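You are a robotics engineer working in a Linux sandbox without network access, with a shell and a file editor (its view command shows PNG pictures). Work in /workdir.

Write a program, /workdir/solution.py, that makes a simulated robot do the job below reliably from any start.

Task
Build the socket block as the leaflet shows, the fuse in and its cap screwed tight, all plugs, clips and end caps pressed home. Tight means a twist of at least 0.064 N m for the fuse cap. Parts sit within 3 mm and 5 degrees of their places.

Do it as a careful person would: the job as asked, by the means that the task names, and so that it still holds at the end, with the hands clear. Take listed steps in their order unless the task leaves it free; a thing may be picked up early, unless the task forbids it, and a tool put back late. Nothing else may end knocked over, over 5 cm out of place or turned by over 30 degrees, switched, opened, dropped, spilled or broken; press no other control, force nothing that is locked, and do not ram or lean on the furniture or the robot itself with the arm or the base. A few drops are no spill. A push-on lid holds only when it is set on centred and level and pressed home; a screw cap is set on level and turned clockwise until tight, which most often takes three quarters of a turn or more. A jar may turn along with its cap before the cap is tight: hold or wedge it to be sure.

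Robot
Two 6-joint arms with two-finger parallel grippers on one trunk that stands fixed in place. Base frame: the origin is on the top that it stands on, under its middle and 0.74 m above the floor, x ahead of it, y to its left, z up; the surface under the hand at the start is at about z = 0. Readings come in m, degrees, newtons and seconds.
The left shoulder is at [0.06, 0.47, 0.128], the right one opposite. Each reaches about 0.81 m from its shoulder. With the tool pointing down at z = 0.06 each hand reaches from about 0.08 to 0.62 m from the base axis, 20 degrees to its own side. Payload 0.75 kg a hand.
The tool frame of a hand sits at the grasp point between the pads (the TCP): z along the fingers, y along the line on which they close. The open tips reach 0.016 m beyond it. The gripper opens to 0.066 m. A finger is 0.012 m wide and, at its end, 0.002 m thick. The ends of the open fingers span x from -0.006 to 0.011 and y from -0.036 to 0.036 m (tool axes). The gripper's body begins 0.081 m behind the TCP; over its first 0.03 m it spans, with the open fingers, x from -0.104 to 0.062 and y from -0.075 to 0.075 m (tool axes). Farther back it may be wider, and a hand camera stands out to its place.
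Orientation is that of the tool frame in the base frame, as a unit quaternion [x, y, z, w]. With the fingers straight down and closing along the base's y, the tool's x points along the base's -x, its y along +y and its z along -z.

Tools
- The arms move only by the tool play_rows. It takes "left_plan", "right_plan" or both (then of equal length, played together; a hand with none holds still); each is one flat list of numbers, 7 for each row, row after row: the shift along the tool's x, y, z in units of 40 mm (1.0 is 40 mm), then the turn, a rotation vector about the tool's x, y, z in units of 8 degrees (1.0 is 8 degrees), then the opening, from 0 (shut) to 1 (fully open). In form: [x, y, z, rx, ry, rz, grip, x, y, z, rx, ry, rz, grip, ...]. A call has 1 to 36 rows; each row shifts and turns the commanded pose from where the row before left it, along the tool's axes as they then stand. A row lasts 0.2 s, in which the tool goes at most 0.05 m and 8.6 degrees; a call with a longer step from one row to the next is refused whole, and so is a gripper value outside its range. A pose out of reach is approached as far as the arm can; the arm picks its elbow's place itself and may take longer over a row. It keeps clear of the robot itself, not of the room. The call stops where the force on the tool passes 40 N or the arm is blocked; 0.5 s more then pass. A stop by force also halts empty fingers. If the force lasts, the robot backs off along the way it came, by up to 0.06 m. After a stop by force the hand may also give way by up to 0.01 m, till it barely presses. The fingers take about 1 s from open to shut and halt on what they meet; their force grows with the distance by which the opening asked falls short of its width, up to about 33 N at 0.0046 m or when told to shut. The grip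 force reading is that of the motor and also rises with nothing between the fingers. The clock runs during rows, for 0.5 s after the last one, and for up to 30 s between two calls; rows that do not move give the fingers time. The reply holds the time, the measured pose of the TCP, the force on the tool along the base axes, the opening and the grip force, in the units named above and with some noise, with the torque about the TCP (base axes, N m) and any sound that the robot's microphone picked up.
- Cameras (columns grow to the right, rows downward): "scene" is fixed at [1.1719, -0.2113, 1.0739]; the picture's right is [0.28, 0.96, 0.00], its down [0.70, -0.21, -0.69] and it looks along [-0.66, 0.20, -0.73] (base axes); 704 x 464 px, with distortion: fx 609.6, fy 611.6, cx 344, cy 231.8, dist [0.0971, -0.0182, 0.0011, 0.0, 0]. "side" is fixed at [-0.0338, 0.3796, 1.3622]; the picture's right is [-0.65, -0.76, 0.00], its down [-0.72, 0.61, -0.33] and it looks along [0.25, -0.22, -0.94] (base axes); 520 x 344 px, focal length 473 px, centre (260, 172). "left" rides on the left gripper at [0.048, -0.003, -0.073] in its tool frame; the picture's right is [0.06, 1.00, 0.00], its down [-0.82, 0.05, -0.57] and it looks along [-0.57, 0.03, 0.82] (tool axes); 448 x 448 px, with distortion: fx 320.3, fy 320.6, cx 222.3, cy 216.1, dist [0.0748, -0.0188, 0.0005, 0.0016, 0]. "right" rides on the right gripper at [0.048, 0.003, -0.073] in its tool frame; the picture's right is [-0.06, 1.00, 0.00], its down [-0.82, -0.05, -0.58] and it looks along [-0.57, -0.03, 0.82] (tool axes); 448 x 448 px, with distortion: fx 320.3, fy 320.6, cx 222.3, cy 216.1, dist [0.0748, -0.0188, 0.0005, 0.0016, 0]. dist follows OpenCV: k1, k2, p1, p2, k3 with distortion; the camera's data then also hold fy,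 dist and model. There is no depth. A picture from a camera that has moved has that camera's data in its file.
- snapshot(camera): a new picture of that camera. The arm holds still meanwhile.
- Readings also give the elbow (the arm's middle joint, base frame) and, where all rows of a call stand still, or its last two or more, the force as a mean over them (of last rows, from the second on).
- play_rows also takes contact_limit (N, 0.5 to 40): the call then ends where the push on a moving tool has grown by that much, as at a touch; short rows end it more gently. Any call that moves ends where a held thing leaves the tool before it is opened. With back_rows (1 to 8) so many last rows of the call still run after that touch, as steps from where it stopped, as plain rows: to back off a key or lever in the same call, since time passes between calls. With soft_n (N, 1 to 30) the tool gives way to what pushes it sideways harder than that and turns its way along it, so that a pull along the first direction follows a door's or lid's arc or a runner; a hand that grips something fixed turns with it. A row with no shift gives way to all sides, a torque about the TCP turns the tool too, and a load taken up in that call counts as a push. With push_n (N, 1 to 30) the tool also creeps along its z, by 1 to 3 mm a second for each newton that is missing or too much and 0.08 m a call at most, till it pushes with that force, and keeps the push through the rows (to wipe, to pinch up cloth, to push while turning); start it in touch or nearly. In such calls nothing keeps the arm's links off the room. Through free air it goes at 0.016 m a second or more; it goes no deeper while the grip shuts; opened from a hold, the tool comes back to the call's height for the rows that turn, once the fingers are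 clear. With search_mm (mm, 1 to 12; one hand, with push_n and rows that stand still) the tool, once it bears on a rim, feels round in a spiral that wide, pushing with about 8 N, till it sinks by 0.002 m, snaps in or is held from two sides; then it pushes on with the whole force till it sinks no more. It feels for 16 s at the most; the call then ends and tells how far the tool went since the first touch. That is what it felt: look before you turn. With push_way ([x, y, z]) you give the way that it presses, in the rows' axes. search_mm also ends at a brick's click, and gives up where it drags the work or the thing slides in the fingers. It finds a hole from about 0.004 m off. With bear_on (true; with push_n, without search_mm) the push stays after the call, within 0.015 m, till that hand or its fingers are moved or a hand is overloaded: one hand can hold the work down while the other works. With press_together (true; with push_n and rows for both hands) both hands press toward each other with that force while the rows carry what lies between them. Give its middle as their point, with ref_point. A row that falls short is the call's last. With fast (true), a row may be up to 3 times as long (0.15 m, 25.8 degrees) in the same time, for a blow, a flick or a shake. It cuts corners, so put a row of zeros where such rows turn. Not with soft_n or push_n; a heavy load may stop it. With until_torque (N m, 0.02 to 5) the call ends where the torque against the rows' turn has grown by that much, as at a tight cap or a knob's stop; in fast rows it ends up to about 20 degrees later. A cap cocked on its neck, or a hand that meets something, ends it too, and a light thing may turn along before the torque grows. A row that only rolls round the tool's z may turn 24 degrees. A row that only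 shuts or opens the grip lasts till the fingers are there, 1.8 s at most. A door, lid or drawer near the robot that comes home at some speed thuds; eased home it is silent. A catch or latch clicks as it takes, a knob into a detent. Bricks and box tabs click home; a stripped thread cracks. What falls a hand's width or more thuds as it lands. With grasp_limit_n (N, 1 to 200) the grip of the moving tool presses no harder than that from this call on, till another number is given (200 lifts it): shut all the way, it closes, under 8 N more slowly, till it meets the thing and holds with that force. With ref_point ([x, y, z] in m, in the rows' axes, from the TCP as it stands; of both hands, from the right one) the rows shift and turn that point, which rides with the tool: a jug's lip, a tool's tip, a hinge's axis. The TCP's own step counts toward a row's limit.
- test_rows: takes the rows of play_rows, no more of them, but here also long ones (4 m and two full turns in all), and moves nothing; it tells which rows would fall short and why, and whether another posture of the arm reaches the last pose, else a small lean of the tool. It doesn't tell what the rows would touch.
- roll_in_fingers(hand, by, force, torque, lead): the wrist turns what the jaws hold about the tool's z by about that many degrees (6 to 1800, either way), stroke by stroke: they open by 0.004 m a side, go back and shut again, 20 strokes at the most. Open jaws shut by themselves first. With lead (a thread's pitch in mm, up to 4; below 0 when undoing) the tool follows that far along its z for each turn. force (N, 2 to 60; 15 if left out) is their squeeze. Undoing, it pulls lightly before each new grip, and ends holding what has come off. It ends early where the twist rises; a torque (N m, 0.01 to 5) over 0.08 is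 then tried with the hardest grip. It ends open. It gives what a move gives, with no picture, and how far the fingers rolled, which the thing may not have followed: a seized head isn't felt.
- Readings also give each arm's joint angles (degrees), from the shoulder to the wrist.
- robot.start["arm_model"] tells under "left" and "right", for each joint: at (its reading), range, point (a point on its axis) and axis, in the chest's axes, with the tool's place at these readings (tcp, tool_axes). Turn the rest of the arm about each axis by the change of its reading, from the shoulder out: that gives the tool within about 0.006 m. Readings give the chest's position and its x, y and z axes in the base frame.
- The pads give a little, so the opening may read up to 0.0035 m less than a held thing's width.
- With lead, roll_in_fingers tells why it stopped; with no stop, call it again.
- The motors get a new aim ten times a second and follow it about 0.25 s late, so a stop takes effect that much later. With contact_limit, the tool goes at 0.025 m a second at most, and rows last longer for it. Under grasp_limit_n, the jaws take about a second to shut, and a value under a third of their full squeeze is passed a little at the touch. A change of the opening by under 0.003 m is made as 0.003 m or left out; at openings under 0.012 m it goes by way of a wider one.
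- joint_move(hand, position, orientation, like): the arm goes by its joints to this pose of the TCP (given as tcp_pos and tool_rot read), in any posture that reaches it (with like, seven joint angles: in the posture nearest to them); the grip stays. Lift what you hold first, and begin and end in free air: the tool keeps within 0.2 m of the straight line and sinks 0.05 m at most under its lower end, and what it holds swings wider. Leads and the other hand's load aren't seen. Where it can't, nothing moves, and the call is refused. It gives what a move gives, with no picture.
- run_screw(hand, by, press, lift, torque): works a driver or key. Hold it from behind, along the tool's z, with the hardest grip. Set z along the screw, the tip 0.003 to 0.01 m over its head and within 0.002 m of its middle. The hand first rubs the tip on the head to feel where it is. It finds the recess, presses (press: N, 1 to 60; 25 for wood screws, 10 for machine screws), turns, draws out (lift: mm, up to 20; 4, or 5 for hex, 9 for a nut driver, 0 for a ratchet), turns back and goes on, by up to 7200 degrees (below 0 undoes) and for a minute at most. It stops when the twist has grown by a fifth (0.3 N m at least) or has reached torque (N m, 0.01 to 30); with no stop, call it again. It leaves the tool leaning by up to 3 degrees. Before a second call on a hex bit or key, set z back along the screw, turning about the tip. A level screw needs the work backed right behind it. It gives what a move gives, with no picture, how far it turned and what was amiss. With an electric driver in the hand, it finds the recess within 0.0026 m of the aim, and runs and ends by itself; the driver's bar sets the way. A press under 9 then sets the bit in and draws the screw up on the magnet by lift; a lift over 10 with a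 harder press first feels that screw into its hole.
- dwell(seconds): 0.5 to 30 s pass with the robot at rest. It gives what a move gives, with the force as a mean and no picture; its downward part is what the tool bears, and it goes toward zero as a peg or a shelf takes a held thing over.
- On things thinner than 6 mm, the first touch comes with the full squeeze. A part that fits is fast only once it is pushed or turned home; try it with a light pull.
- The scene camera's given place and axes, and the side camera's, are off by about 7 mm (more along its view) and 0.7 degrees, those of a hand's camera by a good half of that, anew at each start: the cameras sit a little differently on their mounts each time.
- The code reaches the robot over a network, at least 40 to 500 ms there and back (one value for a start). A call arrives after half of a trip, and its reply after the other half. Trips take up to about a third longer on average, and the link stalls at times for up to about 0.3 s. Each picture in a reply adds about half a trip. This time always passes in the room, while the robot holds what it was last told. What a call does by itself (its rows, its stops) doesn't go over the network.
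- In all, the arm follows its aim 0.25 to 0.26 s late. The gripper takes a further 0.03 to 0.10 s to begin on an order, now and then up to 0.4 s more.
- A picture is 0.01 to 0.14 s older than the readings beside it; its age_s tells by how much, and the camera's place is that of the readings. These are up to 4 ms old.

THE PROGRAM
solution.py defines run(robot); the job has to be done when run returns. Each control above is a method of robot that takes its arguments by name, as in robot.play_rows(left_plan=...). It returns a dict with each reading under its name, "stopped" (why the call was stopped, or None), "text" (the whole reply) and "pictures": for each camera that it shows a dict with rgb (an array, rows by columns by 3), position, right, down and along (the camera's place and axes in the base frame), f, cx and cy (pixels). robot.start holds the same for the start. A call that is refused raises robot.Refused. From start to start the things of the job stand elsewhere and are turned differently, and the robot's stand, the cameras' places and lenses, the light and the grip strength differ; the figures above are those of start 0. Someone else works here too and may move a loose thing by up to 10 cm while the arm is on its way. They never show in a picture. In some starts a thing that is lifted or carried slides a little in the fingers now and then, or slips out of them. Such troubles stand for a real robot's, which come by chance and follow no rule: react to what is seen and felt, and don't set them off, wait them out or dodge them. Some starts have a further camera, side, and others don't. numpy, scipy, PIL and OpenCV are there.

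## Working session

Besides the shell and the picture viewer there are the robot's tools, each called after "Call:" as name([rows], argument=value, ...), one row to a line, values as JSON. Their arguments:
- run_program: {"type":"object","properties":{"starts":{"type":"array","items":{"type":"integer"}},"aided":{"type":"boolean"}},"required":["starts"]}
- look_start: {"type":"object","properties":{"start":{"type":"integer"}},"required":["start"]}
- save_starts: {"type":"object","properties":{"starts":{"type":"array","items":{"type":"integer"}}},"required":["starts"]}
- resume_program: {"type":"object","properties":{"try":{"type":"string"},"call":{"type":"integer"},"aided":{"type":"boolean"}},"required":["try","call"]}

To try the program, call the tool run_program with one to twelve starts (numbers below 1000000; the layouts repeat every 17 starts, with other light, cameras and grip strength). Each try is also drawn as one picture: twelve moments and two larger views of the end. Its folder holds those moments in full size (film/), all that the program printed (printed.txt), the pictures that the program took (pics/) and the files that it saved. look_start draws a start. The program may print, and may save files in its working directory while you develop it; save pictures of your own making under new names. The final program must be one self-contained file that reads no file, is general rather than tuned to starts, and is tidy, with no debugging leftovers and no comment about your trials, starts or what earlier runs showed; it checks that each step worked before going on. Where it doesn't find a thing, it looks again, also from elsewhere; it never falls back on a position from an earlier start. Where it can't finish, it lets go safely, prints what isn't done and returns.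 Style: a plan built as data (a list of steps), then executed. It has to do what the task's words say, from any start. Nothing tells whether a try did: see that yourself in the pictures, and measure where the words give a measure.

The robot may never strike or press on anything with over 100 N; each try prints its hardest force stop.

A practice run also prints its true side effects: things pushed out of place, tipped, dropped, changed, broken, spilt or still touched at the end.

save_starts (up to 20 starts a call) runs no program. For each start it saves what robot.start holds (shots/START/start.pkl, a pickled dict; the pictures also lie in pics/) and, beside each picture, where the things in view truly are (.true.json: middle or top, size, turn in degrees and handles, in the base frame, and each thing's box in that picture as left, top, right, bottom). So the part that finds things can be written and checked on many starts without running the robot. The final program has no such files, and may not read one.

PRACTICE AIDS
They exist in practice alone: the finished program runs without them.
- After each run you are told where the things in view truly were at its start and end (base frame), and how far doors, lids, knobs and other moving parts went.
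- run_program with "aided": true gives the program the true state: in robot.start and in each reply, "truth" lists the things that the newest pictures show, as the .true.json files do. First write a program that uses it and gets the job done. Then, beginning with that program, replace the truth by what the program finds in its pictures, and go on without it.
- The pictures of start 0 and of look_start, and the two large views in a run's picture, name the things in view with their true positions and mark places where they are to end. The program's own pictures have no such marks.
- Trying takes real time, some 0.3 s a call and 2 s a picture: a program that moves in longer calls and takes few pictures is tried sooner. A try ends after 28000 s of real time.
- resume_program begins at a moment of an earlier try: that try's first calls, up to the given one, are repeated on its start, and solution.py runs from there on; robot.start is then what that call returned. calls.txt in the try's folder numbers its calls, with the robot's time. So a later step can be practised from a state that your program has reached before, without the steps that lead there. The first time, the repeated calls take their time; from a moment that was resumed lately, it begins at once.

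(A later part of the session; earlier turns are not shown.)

```bash
cd /workdir && ls -la . src tmp runs && wc -l src/*.py
```

```text
.:
total 120
drwxr-xr-x  9 agent agent  4096 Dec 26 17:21 .
drwxr-xr-x 22 root  root   4096 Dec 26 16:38 ..
drwxr-xr-x  3 agent agent  4096 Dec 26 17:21 old
drwxr-xr-x  2 agent agent  4096 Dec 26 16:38 pics
drwxr-xr-x 31 agent agent  4096 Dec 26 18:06 runs
drwxr-xr-x 19 agent agent  4096 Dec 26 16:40 shots
-rw-r--r--  1 agent agent 78769 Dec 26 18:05 solution.py
drwxr-xr-x  2 agent agent  4096 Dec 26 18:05 src
drwxr-xr-x  3 agent agent  4096 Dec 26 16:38 start0
drwxr-xr-x  2 agent agent  4096 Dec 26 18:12 tmp

runs:
total 132
drwxr-xr-x 31 agent agent  4096 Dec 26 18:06 .
drwxr-xr-x  9 agent agent  4096 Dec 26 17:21 ..
drwxr-xr-x  4 agent agent  4096 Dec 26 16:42 002_start0
drwxr-xr-x  4 agent agent  4096 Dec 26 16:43 003_start0
drwxr-xr-x  4 agent agent  4096 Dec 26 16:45 004_start0
drwxr-xr-x  4 agent agent 12288 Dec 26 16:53 005_start0
drwxr-xr-x  4 agent agent  4096 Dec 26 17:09 006_start0
drwxr-xr-x  4 agent agent  4096 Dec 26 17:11 007_start1
drwxr-xr-x  4 agent agent  4096 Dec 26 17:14 008_start2
drwxr-xr-x  4 agent agent  4096 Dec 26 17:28 009_start0
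drwxr-xr-x  4 agent agent  4096 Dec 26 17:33 010_start0
drwxr-xr-x  4 agent agent  4096 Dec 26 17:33 010_start1
drwxr-xr-x  4 agent agent  4096 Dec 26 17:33 010_start2
drwxr-xr-x  4 agent agent  4096 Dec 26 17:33 010_start3
drwxr-xr-x  4 agent agent  4096 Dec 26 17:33 010_start4
drwxr-xr-x  4 agent agent  4096 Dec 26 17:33 010_start5
drwxr-xr-x  4 agent agent  4096 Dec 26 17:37 011_start10
drwxr-xr-x  4 agent agent  4096 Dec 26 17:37 011_start11
drwxr-xr-x  4 agent agent  4096 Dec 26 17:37 011_start12
drwxr-xr-x  4 agent agent  4096 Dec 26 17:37 011_start13
drwxr-xr-x  4 agent agent  4096 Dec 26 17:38 011_start14
drwxr-xr-x  4 agent agent  4096 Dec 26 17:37 011_start15
drwxr-xr-x  4 agent agent  4096 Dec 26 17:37 011_start16
drwxr-xr-x  4 agent agent  4096 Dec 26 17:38 011_start6
drwxr-xr-x  4 agent agent  4096 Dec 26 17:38 011_start7
drwxr-xr-x  4 agent agent  4096 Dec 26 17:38 011_start8
drwxr-xr-x  4 agent agent  4096 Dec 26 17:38 011_start9
drwxr-xr-x  4 agent agent  4096 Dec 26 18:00 012_start3
drwxr-xr-x  4 agent agent  4096 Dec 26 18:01 013_start3
drwxr-xr-x  3 agent agent  4096 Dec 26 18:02 014_start3
drwxr-xr-x  4 agent agent  4096 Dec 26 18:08 015_start3

src:
total 104
drwxr-xr-x 2 agent agent  4096 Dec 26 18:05 .
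drwxr-xr-x 9 agent agent  4096 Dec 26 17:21 ..
-rw-r--r-- 1 agent agent  6327 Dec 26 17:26 a_geom.py
-rw-r--r-- 1 agent agent  7158 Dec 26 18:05 b_shape.py
-rw-r--r-- 1 agent agent  8161 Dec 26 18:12 c_models.py
-rw-r--r-- 1 agent agent 12330 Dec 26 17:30 d_view.py
-rw-r--r-- 1 agent agent  4838 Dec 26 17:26 e_calib.py
-rw-r--r-- 1 agent agent  6879 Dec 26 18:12 f_arm.py
-rw-r--r-- 1 agent agent 15796 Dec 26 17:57 g_find.py
-rw-r--r-- 1 agent agent  8744 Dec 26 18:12 h_cell.py
-rw-r--r-- 1 agent agent 11431 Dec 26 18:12 i_grasp.py

tmp:
total 60356
drwxr-xr-x 2 agent agent     4096 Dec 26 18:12 .
drwxr-xr-x 9 agent agent     4096 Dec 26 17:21 ..
-rw-r--r-- 1 agent agent  2394611 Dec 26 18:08 a.png
-rw-r--r-- 1 agent agent    27239 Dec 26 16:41 all.txt
-rw-r--r-- 1 agent agent   598416 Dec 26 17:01 b.png
-rw-r--r-- 1 agent agent     5347 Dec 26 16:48 ba0.py
-rw-r--r-- 1 agent agent     2298 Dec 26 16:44 base.py
-rw-r--r-- 1 agent agent    20836 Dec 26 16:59 board.pkl
-rw-r--r-- 1 agent agent     3149 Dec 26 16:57 board.py
-rw-r--r-- 1 agent agent    20836 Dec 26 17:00 board2.pkl
-rw-r--r-- 1 agent agent      229 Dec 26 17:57 build.py
-rw-r--r-- 1 agent agent  2698278 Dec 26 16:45 c.png
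-rw-r--r-- 1 agent agent     1451 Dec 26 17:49 colours.txt
-rw-r--r-- 1 agent agent     1900 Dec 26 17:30 cover.py
-rw-r--r-- 1 agent agent      802 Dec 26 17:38 data.py
-rw-r--r-- 1 agent agent     1881 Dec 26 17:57 dev.py
-rw-r--r-- 1 agent agent   201698 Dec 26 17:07 err.pkl
-rw-r--r-- 1 agent agent     1276 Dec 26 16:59 err.py
-rw-r--r-- 1 agent agent     1181 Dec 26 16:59 err2.py
-rw-r--r-- 1 agent agent      989 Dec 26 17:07 err3.py
-rw-r--r-- 1 agent agent     1952 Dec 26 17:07 err4.py
-rw-r--r-- 1 agent agent     1916 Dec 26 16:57 fingers.py
-rw-r--r-- 1 agent agent     4544 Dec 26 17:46 lib.py
-rw-r--r-- 1 agent agent      443 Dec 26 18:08 m.py
-rw-r--r-- 1 agent agent  2032971 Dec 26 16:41 m0.png
-rw-r--r-- 1 agent agent  2169186 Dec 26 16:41 m1.png
-rw-r--r-- 1 agent agent  2019396 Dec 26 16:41 m2.png
-rw-r--r-- 1 agent agent  1826488 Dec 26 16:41 m3.png
-rw-r--r-- 1 agent agent      473 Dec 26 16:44 mont.py
-rw-r--r-- 1 agent agent     5777 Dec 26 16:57 mounts.pkl
-rw-r--r-- 1 agent agent     1338 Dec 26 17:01 ortho.py
-rw-r--r-- 1 agent agent     2105 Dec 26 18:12 p1.py
-rw-r--r-- 1 agent agent    26499 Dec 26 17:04 parts.pkl
-rw-r--r-- 1 agent agent     5238 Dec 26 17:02 parts.py
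-rw-r--r-- 1 agent agent    26889 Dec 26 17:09 parts2.pkl
-rw-r--r-- 1 agent agent     5633 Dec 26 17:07 parts2.py
-rw-r--r-- 1 agent agent 47406500 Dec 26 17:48 pix.pkl
-rw-r--r-- 1 agent agent      776 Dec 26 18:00 s2.py
-rw-r--r-- 1 agent agent      536 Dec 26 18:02 s3.py
-rw-r--r-- 1 agent agent     1786 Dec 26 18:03 s4.py
-rw-r--r-- 1 agent agent    33258 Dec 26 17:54 seedA.pkl
-rw-r--r-- 1 agent agent    16698 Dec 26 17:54 seedA.txt
-rw-r--r-- 1 agent agent    29598 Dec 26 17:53 seedB.pkl
-rw-r--r-- 1 agent agent    14959 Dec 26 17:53 seedB.txt
-rw-r--r-- 1 agent agent      551 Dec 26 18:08 stiff.py
-rw-r--r-- 1 agent agent      430 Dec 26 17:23 t1.py
-rw-r--r-- 1 agent agent      988 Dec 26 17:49 t2.py
-rw-r--r-- 1 agent agent      821 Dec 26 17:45 t3.py
-rw-r--r-- 1 agent agent     2140 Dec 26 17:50 t4.py
-rw-r--r-- 1 agent agent      206 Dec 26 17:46 t5.py
-rw-r--r-- 1 agent agent     1411 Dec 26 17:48 t6.py
-rw-r--r-- 1 agent agent      652 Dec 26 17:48 t7.py
-rw-r--r-- 1 agent agent     1193 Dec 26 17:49 t8.py
-rw-r--r-- 1 agent agent     2011 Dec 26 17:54 t9.py
-rw-r--r-- 1 agent agent      373 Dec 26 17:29 truth.py
-rw-r--r-- 1 agent agent     4333 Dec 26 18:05 x_ins.py
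-rw-r--r-- 1 agent agent      540 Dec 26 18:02 x_noise.py
-rw-r--r-- 1 agent agent      913 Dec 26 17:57 x_settle.py
-rw-r--r-- 1 agent agent     1581 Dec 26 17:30 x_survey.py
  176 src/a_geom.py
  155 src/b_shape.py
  170 src/c_models.py
  236 src/d_view.py
  108 src/e_calib.py
  147 src/f_arm.py
  295 src/g_find.py
  183 src/h_cell.py
  209 src/i_grasp.py
 1679 total
```

```bash
cd /workdir && cat src/a_geom.py src/b_shape.py src/c_models.py
```

```text
"""Builds the socket block of the leaflet with two soft arms and their hand cameras.

Lengths are in millimetres and angles in degrees unless a name says otherwise. Poses are 4x4 matrices.
The world frame is tied to the wooden board: its origin lies on the table under the middle of the rail, its y
runs along the rail to the left.
"""
import copy
import functools
import itertools

import cv2
import numpy as np
from scipy.spatial import ConvexHull
from scipy.spatial.transform import Rotation

HANDS = ("left", "right")
EX, EY, EZ = np.eye(3)


# ---------------------------------------------------------------- poses

def rot(axis, degrees):
    return rotv(unit(np.asarray(axis, float)) * degrees)


def rotv(vector):
    """Rotation matrix of a rotation vector in degrees."""
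    return cv2.Rodrigues(np.radians(np.asarray(vector, float)))[0]


def logv(R):
    return np.degrees(Rotation.from_matrix(R[:3, :3]).as_rotvec())


def unit(v):
    return v / (np.linalg.norm(v, axis=-1, keepdims=True) + 1e-12)


def norm(v):
    return float(np.linalg.norm(v))


def pose(R=None, p=(0, 0, 0)):
    T = np.eye(4)
    if R is not None:
        T[:3, :3] = R[:3, :3]
    T[:3, 3] = p
    return T


def shift(x=0.0, y=0.0, z=0.0):
    return pose(None, (x, y, z))


def turn(axis, degrees):
    return pose(rot(axis, degrees))


def inv(T):
    return np.linalg.inv(T)


def apply(T, points):
    """The points carried by a pose, or by each of a stack of poses."""
    offset = T[:3, 3] if T.ndim == 2 else T[..., None, :3, 3]
    return np.asarray(points, float) @ np.swapaxes(T[..., :3, :3], -1, -2) + offset


def moved(T, step):
    """T shifted by step[:3] and turned about its own origin by step[3:], both in the outer frame's axes."""
    R = rotv(step[3:]) @ T[:3, :3] if len(step) > 3 else T
    return pose(R, T[:3, 3] + step[:3])


def gap(A, B):
    """The step that moves B onto A."""
    return np.r_[A[:3, 3] - B[:3, 3], logv(A[:3, :3] @ B[:3, :3].T)]


def axes(z, y):
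    """The rotation with this z axis whose y axis is nearest to y."""
    z = unit(np.asarray(z, float))
    x = unit(np.cross(y, z))
    return np.c_[x, np.cross(z, x), z]


def wrap(degrees, period=360.0):
    return (degrees + period / 2) % period - period / 2


def heading(v):
    return float(np.degrees(np.arctan2(v[1], v[0])))


def angle_between(a, b):
    return float(np.degrees(np.arccos(np.clip(unit(a) @ unit(b), -1, 1))))


DOWN = axes(-EZ, EY)


def spins(axis, degrees):
    """Rotation matrices about one coordinate axis, for an array of angles."""
    c, s = np.cos(np.radians(degrees)), np.sin(np.radians(degrees))
    i, j = (axis + 1) % 3, (axis + 2) % 3
    R = np.zeros(np.shape(degrees) + (3, 3))
    R[..., axis, axis] = 1
    R[..., i, i], R[..., i, j], R[..., j, i], R[..., j, j] = c, -s, s, c
    return R


def between(A, B, share):
    return moved(A, share * gap(B, A))


class Chain:
    """Kinematics of one arm: waist, shoulder, elbow, forearm roll, wrist pitch and wrist roll.

    Poses are in the base frame; all methods take stacks of poses or of joint angles as well.
    """
    AXES = (2, 1, 1, 0, 1, 0)
    TOOL = np.array([[0, 0, 1], [0, 1, 0], [-1, 0, 0]], float)

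    def __init__(self, model, chest):
        used = [0, 1, 3, 4, 5, 6]
        points = apply(chest, 1000 * np.array(model["point"], float)[used])
        tool = chest @ pose(np.array(model["tool_axes"], float).T, 1000 * np.array(model["tcp"], float))
        self.shoulder = points[1]
        self.links = (0, norm(points[2] - points[1]), norm(points[4] - points[2]), 0, 0, norm(tool[:3, 3] - points[4]))
        rest = self.inverse(tool)
        signs = np.sign((self.forward(rest)[2] * (np.array(model["axis"], float)[used] @ chest[:3, :3].T)).sum(1))
        travel = (np.array(model["range"], float) - np.array(model["at"], float)[:, None])[used]
        self.limits = np.sort(rest[:, None] + signs[:, None] * travel, axis=1)

    def forward(self, q):
        """The tool's pose, and the joints' points and axes."""
        R, p = np.eye(3), np.broadcast_to(self.shoulder, q.shape[:-1] + (3,))
        points, directions = [], []
        for j, (axis, length) in enumerate(zip(self.AXES, self.links)):
            R = R @ spins(axis, q[..., j])
            points.append(p)
            directions.append(R[..., axis])
            p = p + length * R[..., 0]
        T = np.zeros(q.shape[:-1] + (4, 4))
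        T[..., :3, :3], T[..., :3, 3], T[..., 3, 3] = R @ self.TOOL, p, 1
        return T, np.stack(points, -2), np.stack(directions, -2)

    def inverse(self, T):
        """Joint angles with the elbow up; NaN where the pose is out of reach."""
        upper, fore = self.links[1:3]
        w = T[..., :3, 3] - self.links[5] * T[..., :3, 2] - self.shoulder
        d = np.linalg.norm(w, axis=-1)
        cosine = (d * d - upper * upper - fore * fore) / (2 * upper * fore)
        bend = np.arccos(np.where(np.abs(cosine) < 1, cosine, np.nan))
        lift = np.arcsin(w[..., 2] / d) + np.arctan2(fore * np.sin(bend), upper + fore * np.cos(bend))
        waist, lift, bend = np.degrees([np.arctan2(w[..., 1], w[..., 0]), lift, bend])
        R = np.swapaxes(spins(2, waist) @ spins(1, bend - lift), -1, -2) @ T[..., :3, :3] @ self.TOOL.T
        wrist = np.degrees([np.arctan2(R[..., 1, 0], -R[..., 2, 0]), np.arccos(np.clip(R[..., 0, 0], -1, 1)),
                            np.arctan2(R[..., 0, 1], R[..., 0, 2])])
        return np.stack([waist, -lift, bend, *wrist], -1)

    def jacobian(self, q):
        """The tool's step per degree of each joint."""
        T, points, directions = self.forward(q)
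        return np.r_[np.radians(np.cross(directions, T[:3, 3] - points)).T, directions.T]

    def loads(self, q):
        """The torque of the arm's own weight on each joint, roughly, in N m."""
        T, points, directions = self.forward(q)
        masses = ((2, 0.8, (points[..., 1, :] + points[..., 2, :]) / 2), (3, 0.7, (points[..., 2, :] + points[..., 4, :]) / 2),
                  (5, 0.9, T[..., :3, 3] - 130 * T[..., :3, 2]))
        out = np.zeros(q.shape)
        for joints, mass, centre in masses:
            lever = (centre[..., None, :] - points[..., :joints, :]) / 1000
            out[..., :joints] += mass * 9.81 * (np.cross(lever, -EZ) * directions[..., :joints, :]).sum(-1)
        return out


# ---------------------------------------------------------------- shapes

def corners(lo, hi):
    return np.array(list(itertools.product(*zip(lo, hi))), float)


class Solid:
    """A convex body with eight corners, listed like those of a box."""

    def __init__(self, points, planes=None):
        self.points = np.asarray(points, float)
        self.planes = np.unique(ConvexHull(self.points).equations.round(5), axis=0) if planes is None else planes
        self.lo, self.hi = self.points.min(0), self.points.max(0)

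    def at(self, T):
        return Solid(apply(T, self.points), self.planes @ inv(T))

    def skin(self, spacing):
        """Points all over its surface."""
        cube = self.points.reshape(2, 2, 2, 3)
        counts = [2 + int(np.linalg.norm(np.diff(cube, axis=k), axis=-1).max() / spacing) for k in range(3)]
        grid = np.array(list(itertools.product(*(np.linspace(0, 1, n) for n in counts))))
        grid = grid[((grid == 0) | (grid == 1)).any(1)]
        u, v, w = (np.c_[1 - g, g] for g in grid.T)
        return np.einsum("ni,nj,nk,ijkd->nd", u, v, w, cube)


def clearance(points, solids, cap=25.0, table=True):
    """How far each point is from the table and from the solids, up to cap."""
    flat = points.reshape(-1, 3)
    order = np.argsort(flat[:, 2])
    flat = flat[order]
    x, y, z = flat.T.copy()
    best = np.minimum(z, cap) if table else np.full(len(z), cap)
    lo, hi = flat.min(0) - cap, flat.max(0) + cap
    for s in solids:
        if (s.lo < hi).all() and (s.hi > lo).all():
            a, b = np.searchsorted(z, (s.lo[2] - cap, s.hi[2] + cap))
            near = a + np.flatnonzero((x[a:b] > s.lo[0] - cap) & (x[a:b] < s.hi[0] + cap)
                                      & (y[a:b] > s.lo[1] - cap) & (y[a:b] < s.hi[1] + cap))
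            best[near] = np.minimum(best[near], (s.planes[:, :3] @ flat[near].T + s.planes[:, 3:]).max(0))
    out = np.empty(len(best))
    out[order] = best
    return out.reshape(points.shape[:-1])


class Shape:
    """Points along the edges of a rigid thing, and the blocks that make it opaque, in its own frame."""

    def __init__(self, spacing=2.0):
        self.spacing = spacing
        self.rows = []
        self.blocks = []
        self.solids = []

    def count(self, length):
        return max(1, int(round(length / self.spacing)))

    def edge(self, a, b, n1, n2=None, radius=0.0, weight=1.0):
        """A straight edge between faces with normals n1 and n2; with a radius, the core of a rounded edge."""
        a, b = np.asarray(a, float), np.asarray(b, float)
        n = self.count(norm(b - a))
        rest = np.r_[unit(b - a), n1, n1 if n2 is None else n2, radius, weight, norm(b - a) / n]
        for f in (np.arange(n) + 0.5) / n:
            self.rows.append(np.r_[a + f * (b - a), rest])
        return self

    def block(self, lo, hi, inset=0.3):
        self.solids.append(Solid(corners(lo, hi)))
        self.blocks.append((np.asarray(lo, float) + inset, np.asarray(hi, float) - inset))
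        return self

    def box(self, lo, hi, radius=0.0, weight=1.0, foot=1.0):
        """A box; foot weighs the edges of its lowest face."""
        self.block(lo, hi, 0.3 + 0.43 * radius)
        ends = np.array([np.add(lo, radius), np.subtract(hi, radius)], float)
        for k, i, j in ((0, 1, 2), (1, 0, 2), (2, 0, 1)):
            for si, sj in itertools.product((0, 1), repeat=2):
                a, b = ends.copy()
                a[i] = b[i] = ends[si, i]
                a[j] = b[j] = ends[sj, j]
                w = weight * (foot if j == 2 and sj == 0 else 1.0)
                if w > 0:
                    self.edge(a, b, np.eye(3)[i] * (2 * si - 1), np.eye(3)[j] * (2 * sj - 1), radius, w)
        return self

    def rect(self, x0, x1, y0, y1, z, weight=1.0):
        corners = [(x0, y0, z), (x1, y0, z), (x1, y1, z), (x0, y1, z)]
        for a, b in zip(corners, corners[1:] + corners[:1]):
            self.edge(a, b, EZ, weight=weight)
        return self

    def circle(self, x, y, z, radius, face=EZ, rim=False, weight=1.0):
        n = max(12, self.count(2 * np.pi * radius))
        for a in np.arange(n) * 2 * np.pi / n:
            out = np.array([np.cos(a), np.sin(a), 0])
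            self.rows.append(np.r_[(x, y, z) + radius * out, np.cross(EZ, out), face, out if rim else face,
                                   0, weight, 2 * np.pi * radius / n])
        return self

    def rod(self, x, y, z0, z1, radius, weight=1.0, ends=(1.0, 1.0)):
        """A cylinder along z; ends weighs its two rims."""
        self.block((x - radius, y - radius, z0), (x + radius, y + radius, z1), np.array([0.32 * radius, 0.32 * radius, 0.2]))
        for side in (-1, 1):
            self.edge((x, y, z0), (x, y, z1), np.zeros(3), radius=side * radius, weight=weight)
        for z, face, w in ((z0, -EZ, ends[0]), (z1, EZ, ends[1])):
            if w > 0:
                self.circle(x, y, z, radius, face, True, weight * w)
        return self

    def done(self):
        rows = np.array(self.rows)
        self.p, self.t, self.n1, self.n2 = (rows[:, 3 * i:3 * i + 3] for i in range(4))
        self.radius, self.weight, self.length = rows[:, 12:].T
        self.lo = np.array([b[0] for b in self.blocks]).reshape(-1, 3)
        self.hi = np.array([b[1] for b in self.blocks]).reshape(-1, 3)
        self.reach = float(np.linalg.norm(self.p, axis=1).max() + np.abs(self.radius).max())
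        return self

    def facing(self, eye):
        """The edge points as seen from eye (own frame): places, weights (0 where turned away), outward normals."""
        v = unit(eye - self.p)
        f1, f2 = (self.n1 * v).sum(1), (self.n2 * v).sum(1)
        side = unit(np.cross(self.t, v))
        mid = self.n1 + self.n2
        is_rod = ~mid.any(1)
        side *= np.where(is_rod, np.sign(self.radius), np.sign((side * mid).sum(1)))[:, None]
        outline = is_rod | (f1 * f2 < 0)
        out = np.where(outline[:, None], side, mid * 0.7071)
        weight = self.weight * (is_rod | (np.maximum(f1, f2) > 0.06))
        weight = weight * np.where((self.radius != 0) & ~outline, 0.15, 1.0)
        return self.p + np.abs(self.radius)[:, None] * out, weight, side * outline[:, None]

    def entry(self, points, eye):
        """For rays from the eye to points (own frame): the share of the way at which each meets a block."""
        d = points - eye
        d = 1 / np.where(np.abs(d) < 1e-9, 1e-9, d)[:, None, :]
        t0, t1 = (self.lo - eye) * d, (self.hi - eye) * d
        near, far = np.minimum(t0, t1).max(2), np.maximum(t0, t1).min(2)
        return np.where((near < far) & (far > 0), near, np.inf).min(1, initial=np.inf)


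def hidden(points, eye, bodies):
    """Which points are behind one of the bodies, given as (shape, pose)."""
    out = np.zeros(len(points), bool)
    rays = unit(points - eye)
    for shape, T in bodies:
        to_body = T[:3, 3] - eye
        near = ~out & (to_body @ to_body - (rays @ to_body) ** 2 < shape.reach ** 2)
        if near.any() and len(shape.lo):
            back = inv(T)
            out[near] = shape.entry(apply(back, points[near]), apply(back, eye)) < 1
    return out


# ---------------------------------------------------------------- the kit

FLOOR = 18.0
BOARD_TOP = 10.0


def make_board():
    board = Shape(2.5).box((-109.7, -419.5, 0), (209.4, 419.5, BOARD_TOP), weight=0.6, foot=0)
    board.box((-31.9, -234.9, BOARD_TOP), (31.9, -170.2, FLOOR), foot=0)
    board.box((-31.9, 170, BOARD_TOP), (31.9, 181.9, 16.1), foot=0)
    for x, y in itertools.product((-40.1, 60.9), (-142.9, 107.1)):
        board.box((x, y, BOARD_TOP), (x + 10, y + 35.8, 16.1), foot=0)
    holders = (((-65, -5), -375, 13.9, 13.9, 20.2, 4.3, 4.3), ((60,), -375, 11.9, 11.9, 26.2, 3.9, 3.9),
               ((-75, -20, 35, 90), -300, 16.9, 12.9, 26.2, 6.9, 4.6), ((-55, 40), 265, 25.9, 14, 20.2, 15.8, 4.8),
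               ((-60, 25, 110), 355, 23, 23, 33.2, 9.5, 9.5))
    for xs, y, half_x, half_y, top, hole_x, hole_y in holders:
        for x in xs:
            board.box((x - half_x, y - half_y, BOARD_TOP), (x + half_x, y + half_y, top), foot=0)
            board.rect(x - hole_x, x + hole_x, y - hole_y, y + hole_y, top)
    return board.done()


def make_rail():
    rail = Shape(2.5).box((-28.8, -168.9, BOARD_TOP), (28.8, 168.9, FLOOR), foot=0)
    rail.box((28.8, -150.4, BOARD_TOP), (60.1, 150.4, FLOOR + 0.2), foot=0)
    for side in (-1, 1):
        lip, wall = sorted((21.4 * side, 28.8 * side)), sorted((25.8 * side, 28.8 * side))
        rail.rect(*lip, -150.4, 150.4, 31.5).block((lip[0], -150.4, 28.5), (lip[1], 150.4, 31.5))
        rail.block((wall[0], -150.4, BOARD_TOP), (wall[1], 150.4, 31.5))
        rail.rect(-15.5, 15.5, 160 * side - 4.4, 160 * side + 4.4, FLOOR)
        rail.circle(47, 75 * side, FLOOR + 0.2, 3.9)
    return rail.done()


BOARD, RAIL = make_board(), make_rail()
TABLE = Solid(corners((-368, -658, -1), (420, 566, 0)))


@functools.lru_cache(maxsize=None)
def make_gripper(width, sweep=0.0):
    """The fingers, the body, the camera and the wrist in the tool's frame; the fingers may open by sweep a side."""
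    solids = []
    for side in (-1, 1):
        for z0, z1 in ((16, -14), (-14, -81)):
            solids.append(Solid([(x0 + (x1 - x0) * f, side * (width / 2 + (y0 + (y1 - y0) * f)), z)
                                 for x0, x1 in ((-2.5, -38), (8.3, 27.5)) for y0, y1 in ((0, 0), (2.2 + sweep, 42 + sweep))
                                 for z in (z0, z1) for f in [(16 - z) / 97]]))
    return solids + [Solid(corners(*box)) for box in (((-104, -75, -135), (62, 75, -81)), ((34, -22, -90), (66, 22, -64)),
                                                      ((-50, -50, -235), (50, 50, -135)))]


def make_surroundings():
    """The leaflet on its stand and the basket, in the board's frame."""
    leaflet = [(x, y, z) for xs in ((220, 366), (420, 420)) for y in (-212, 212) for x, z in zip(xs, (0, 280))]
    basket = [(x, y, z) for x in (8, 400) for ys in ((-760, -760), (-473, -468)) for y, z in zip(ys, (0, 102))]
    return [Solid(leaflet), Solid(basket)]


def make_robot_feet():
    """The arms' plates and columns and the camera pole, in the base frame."""
    solids = [Solid(corners((-45, -55, 0), (80, 55, 45))), Solid(corners((-35, -40, 0), (65, 40, 700)))]
    for y in (-470, 470):
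        for radius, top in ((121, 22), (70, 175)):
            rim = [(60 + radius * np.cos(a), y + radius * np.sin(a)) for a in np.radians(np.arange(30, 360, 60))]
            solids.append(Solid([(*p, z) for p in rim for z in (0, top)]))
    return solids


CUBE_TURNS = [R for R in (np.eye(3)[list(order)] * signs for order in itertools.permutations(range(3))
                          for signs in itertools.product((1, -1), repeat=3)) if np.linalg.det(R) > 0]
HALF_TURN = rot(EZ, 180)


class Kind:
    """A sort of part. Its frame lies in the middle of its body, with z up as it stands in the finished block.

    half: half sizes of the body. same: turns that change nothing. tip: the length of what goes into its seat.
    mark: points on its top that are brighter than those opposite them.
    """

    def __init__(self, colour, half, shape, same=(), tip=0.0, is_round=False, stands=False, mark=None):
        self.colour, self.half, self.shape, self.tip, self.is_round = colour, np.array(half, float), shape.done(), tip, is_round
        self.same, self.stands, self.mark = [np.eye(3), *same], stands, mark
        self.skin = np.concatenate([solid.skin(5) for solid in self.shape.solids])
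        self.hull = (Shape().rod(0, 0, -half[2], half[2], half[0]) if is_round else Shape().box(-self.half, self.half, 1.5)).done()
        self.lookalikes = []
        for R in CUBE_TURNS:
            if np.abs(np.abs(R) @ self.half - self.half).max() < 5 and not any(self.agree(R, S) for S in self.lookalikes):
                self.lookalikes.append(R)

    def agree(self, A, B, tolerance=40):
        """Whether two orientations are the same to this part."""
        if self.is_round:
            return any(angle_between(A[:3, :3] @ S[:, 2], B[:3, 2]) < tolerance for S in self.same)
        return any(norm(logv(A[:3, :3] @ S @ B[:3, :3].T)) < tolerance for S in self.same)


def module(colour, dress):
    shape = Shape().box((-24.7, -20.8, -10), (24.7, 20.8, 20), foot=0).box((-24.5, -24.8, -20), (24.5, 24.8, -10), foot=0.5)
    label = np.array([(x, y, 20) for x in range(-14, 15, 2) for y in (-17.5, -16)], float)
    return Kind(colour, (24.7, 20.8, 20), dress(shape), stands=True, mark=label * (1, -1, 1) if colour == "white" else label)


def outlet_top(shape):
    return shape.rect(-7.9, -0.4, -7.6, -5, 20).rect(-7.9, -0.4, 5, 7.6, 20).circle(7.85, 0, 20, 2.9)


def switch_top(shape):
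    return shape.box((-20.8, -10.9, 20), (-8.1, 10.9, 23.6)).rod(10.2, 0, 20, 25.2, 6.6).circle(10.2, 0, 25.2, 3.35)


def charger_top(shape):
    return shape.rect(-14.8, -9.2, -6.8, 6.8, 20).rect(9.2, 14.8, -6.8, 6.8, 20)


def data_top(shape):
    return shape.rect(-16.3, -7.7, -6.5, 6.5, 20).rect(9.6, 14.2, -8, 8, 20)


def body(half, radius, spacing=2.0):
    return Shape(spacing).box(np.negative(half), half, radius)


def plug(colour, half, radius, dial=0.0, mark=None):
    shape, foot = body(half, radius), -half[2]
    for x in (-6.35, 6.35):
        shape.box((x - 0.75, 0.8, foot - 15.8), (x + 0.75, 6.9, foot), weight=0.5)
    shape.rod(0, -7.6, foot - 19.5, foot, 2.2, 0.7, (1, 0))
    if dial:
        shape.rod(0, 0, half[2], half[2] + 3.7, dial)
    return Kind(colour, half, shape, tip=19.5, mark=mark)


def tongued(colour, half, radius, tongue):
    """A body with a box under it that goes into a slot."""
    x, y, length = tongue
    shape = body(half, radius).box((-x, -y, -half[2] - length), (x, y, -half[2]))
    return Kind(colour, half, shape, [HALF_TURN], length)


def clip():
    shape = body((9, 11, 9.7), 0, 1.5).rod(0, 0, -17.2, -9.7, 2.9, 1, (1, 0))
    for x in (-9, 9):
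        hole = [(x, -7.4, -6.1), (x, 7.4, -6.1), (x, 7.4, 6.1), (x, -7.4, 6.1)]
        for a, b in zip(hole, hole[1:] + hole[:1]):
            shape.edge(a, b, np.sign(x) * EX)
    return Kind("orange", (9, 11, 9.7), shape, [HALF_TURN], 7.5)


KINDS = {
    "switch module": module("black", switch_top),
    "white outlet": module("white", outlet_top),
    "grey outlet": module("grey", outlet_top),
    "red outlet": module("red", outlet_top),
    "charger module": module("blue", charger_top),
    "data module": module("green", data_top),
    "end cap": tongued("black", (9, 28.8, 15.9), 2.6, (3.5, 14.9, 6.9)),
    "outlet tester": plug("yellow", (17.9, 16.1, 21), 3.4, mark=np.array([(10, -1.5, 21), (10, 1.5, 21)])),
    "plug timer": plug("cream", (21.1, 19.8, 17.1), 4.7, 13.7),
    "phone charger": plug("black", (15.9, 14.8, 18.8), 2.9),
    "white stick": tongued("white", (12.7, 5.2, 22.7), 1, (7, 1.8, 9)),
    "purple stick": tongued("purple", (8.8, 4.4, 20), 2, (6, 2.2, 9)),
    "pink stick": tongued("pink", (11.6, 4.6, 16.8), 1, (6, 2.2, 9)),
    "teal stick": tongued("teal", (10.5, 7.5, 18.6), 1, (5.9, 3.9, 11.3)),
    "clip": clip(),
    "fuse cap": Kind("black", (10.45, 10.45, 9.2), Shape(1.5).rod(0, 0, -9.2, 9.2, 10.45), is_round=True),
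    "fuse": Kind("metal", (3, 3, 16), Shape(1.5).rod(0, 0, -16, 16, 3), [rot(EX, 180)], is_round=True),
}
```

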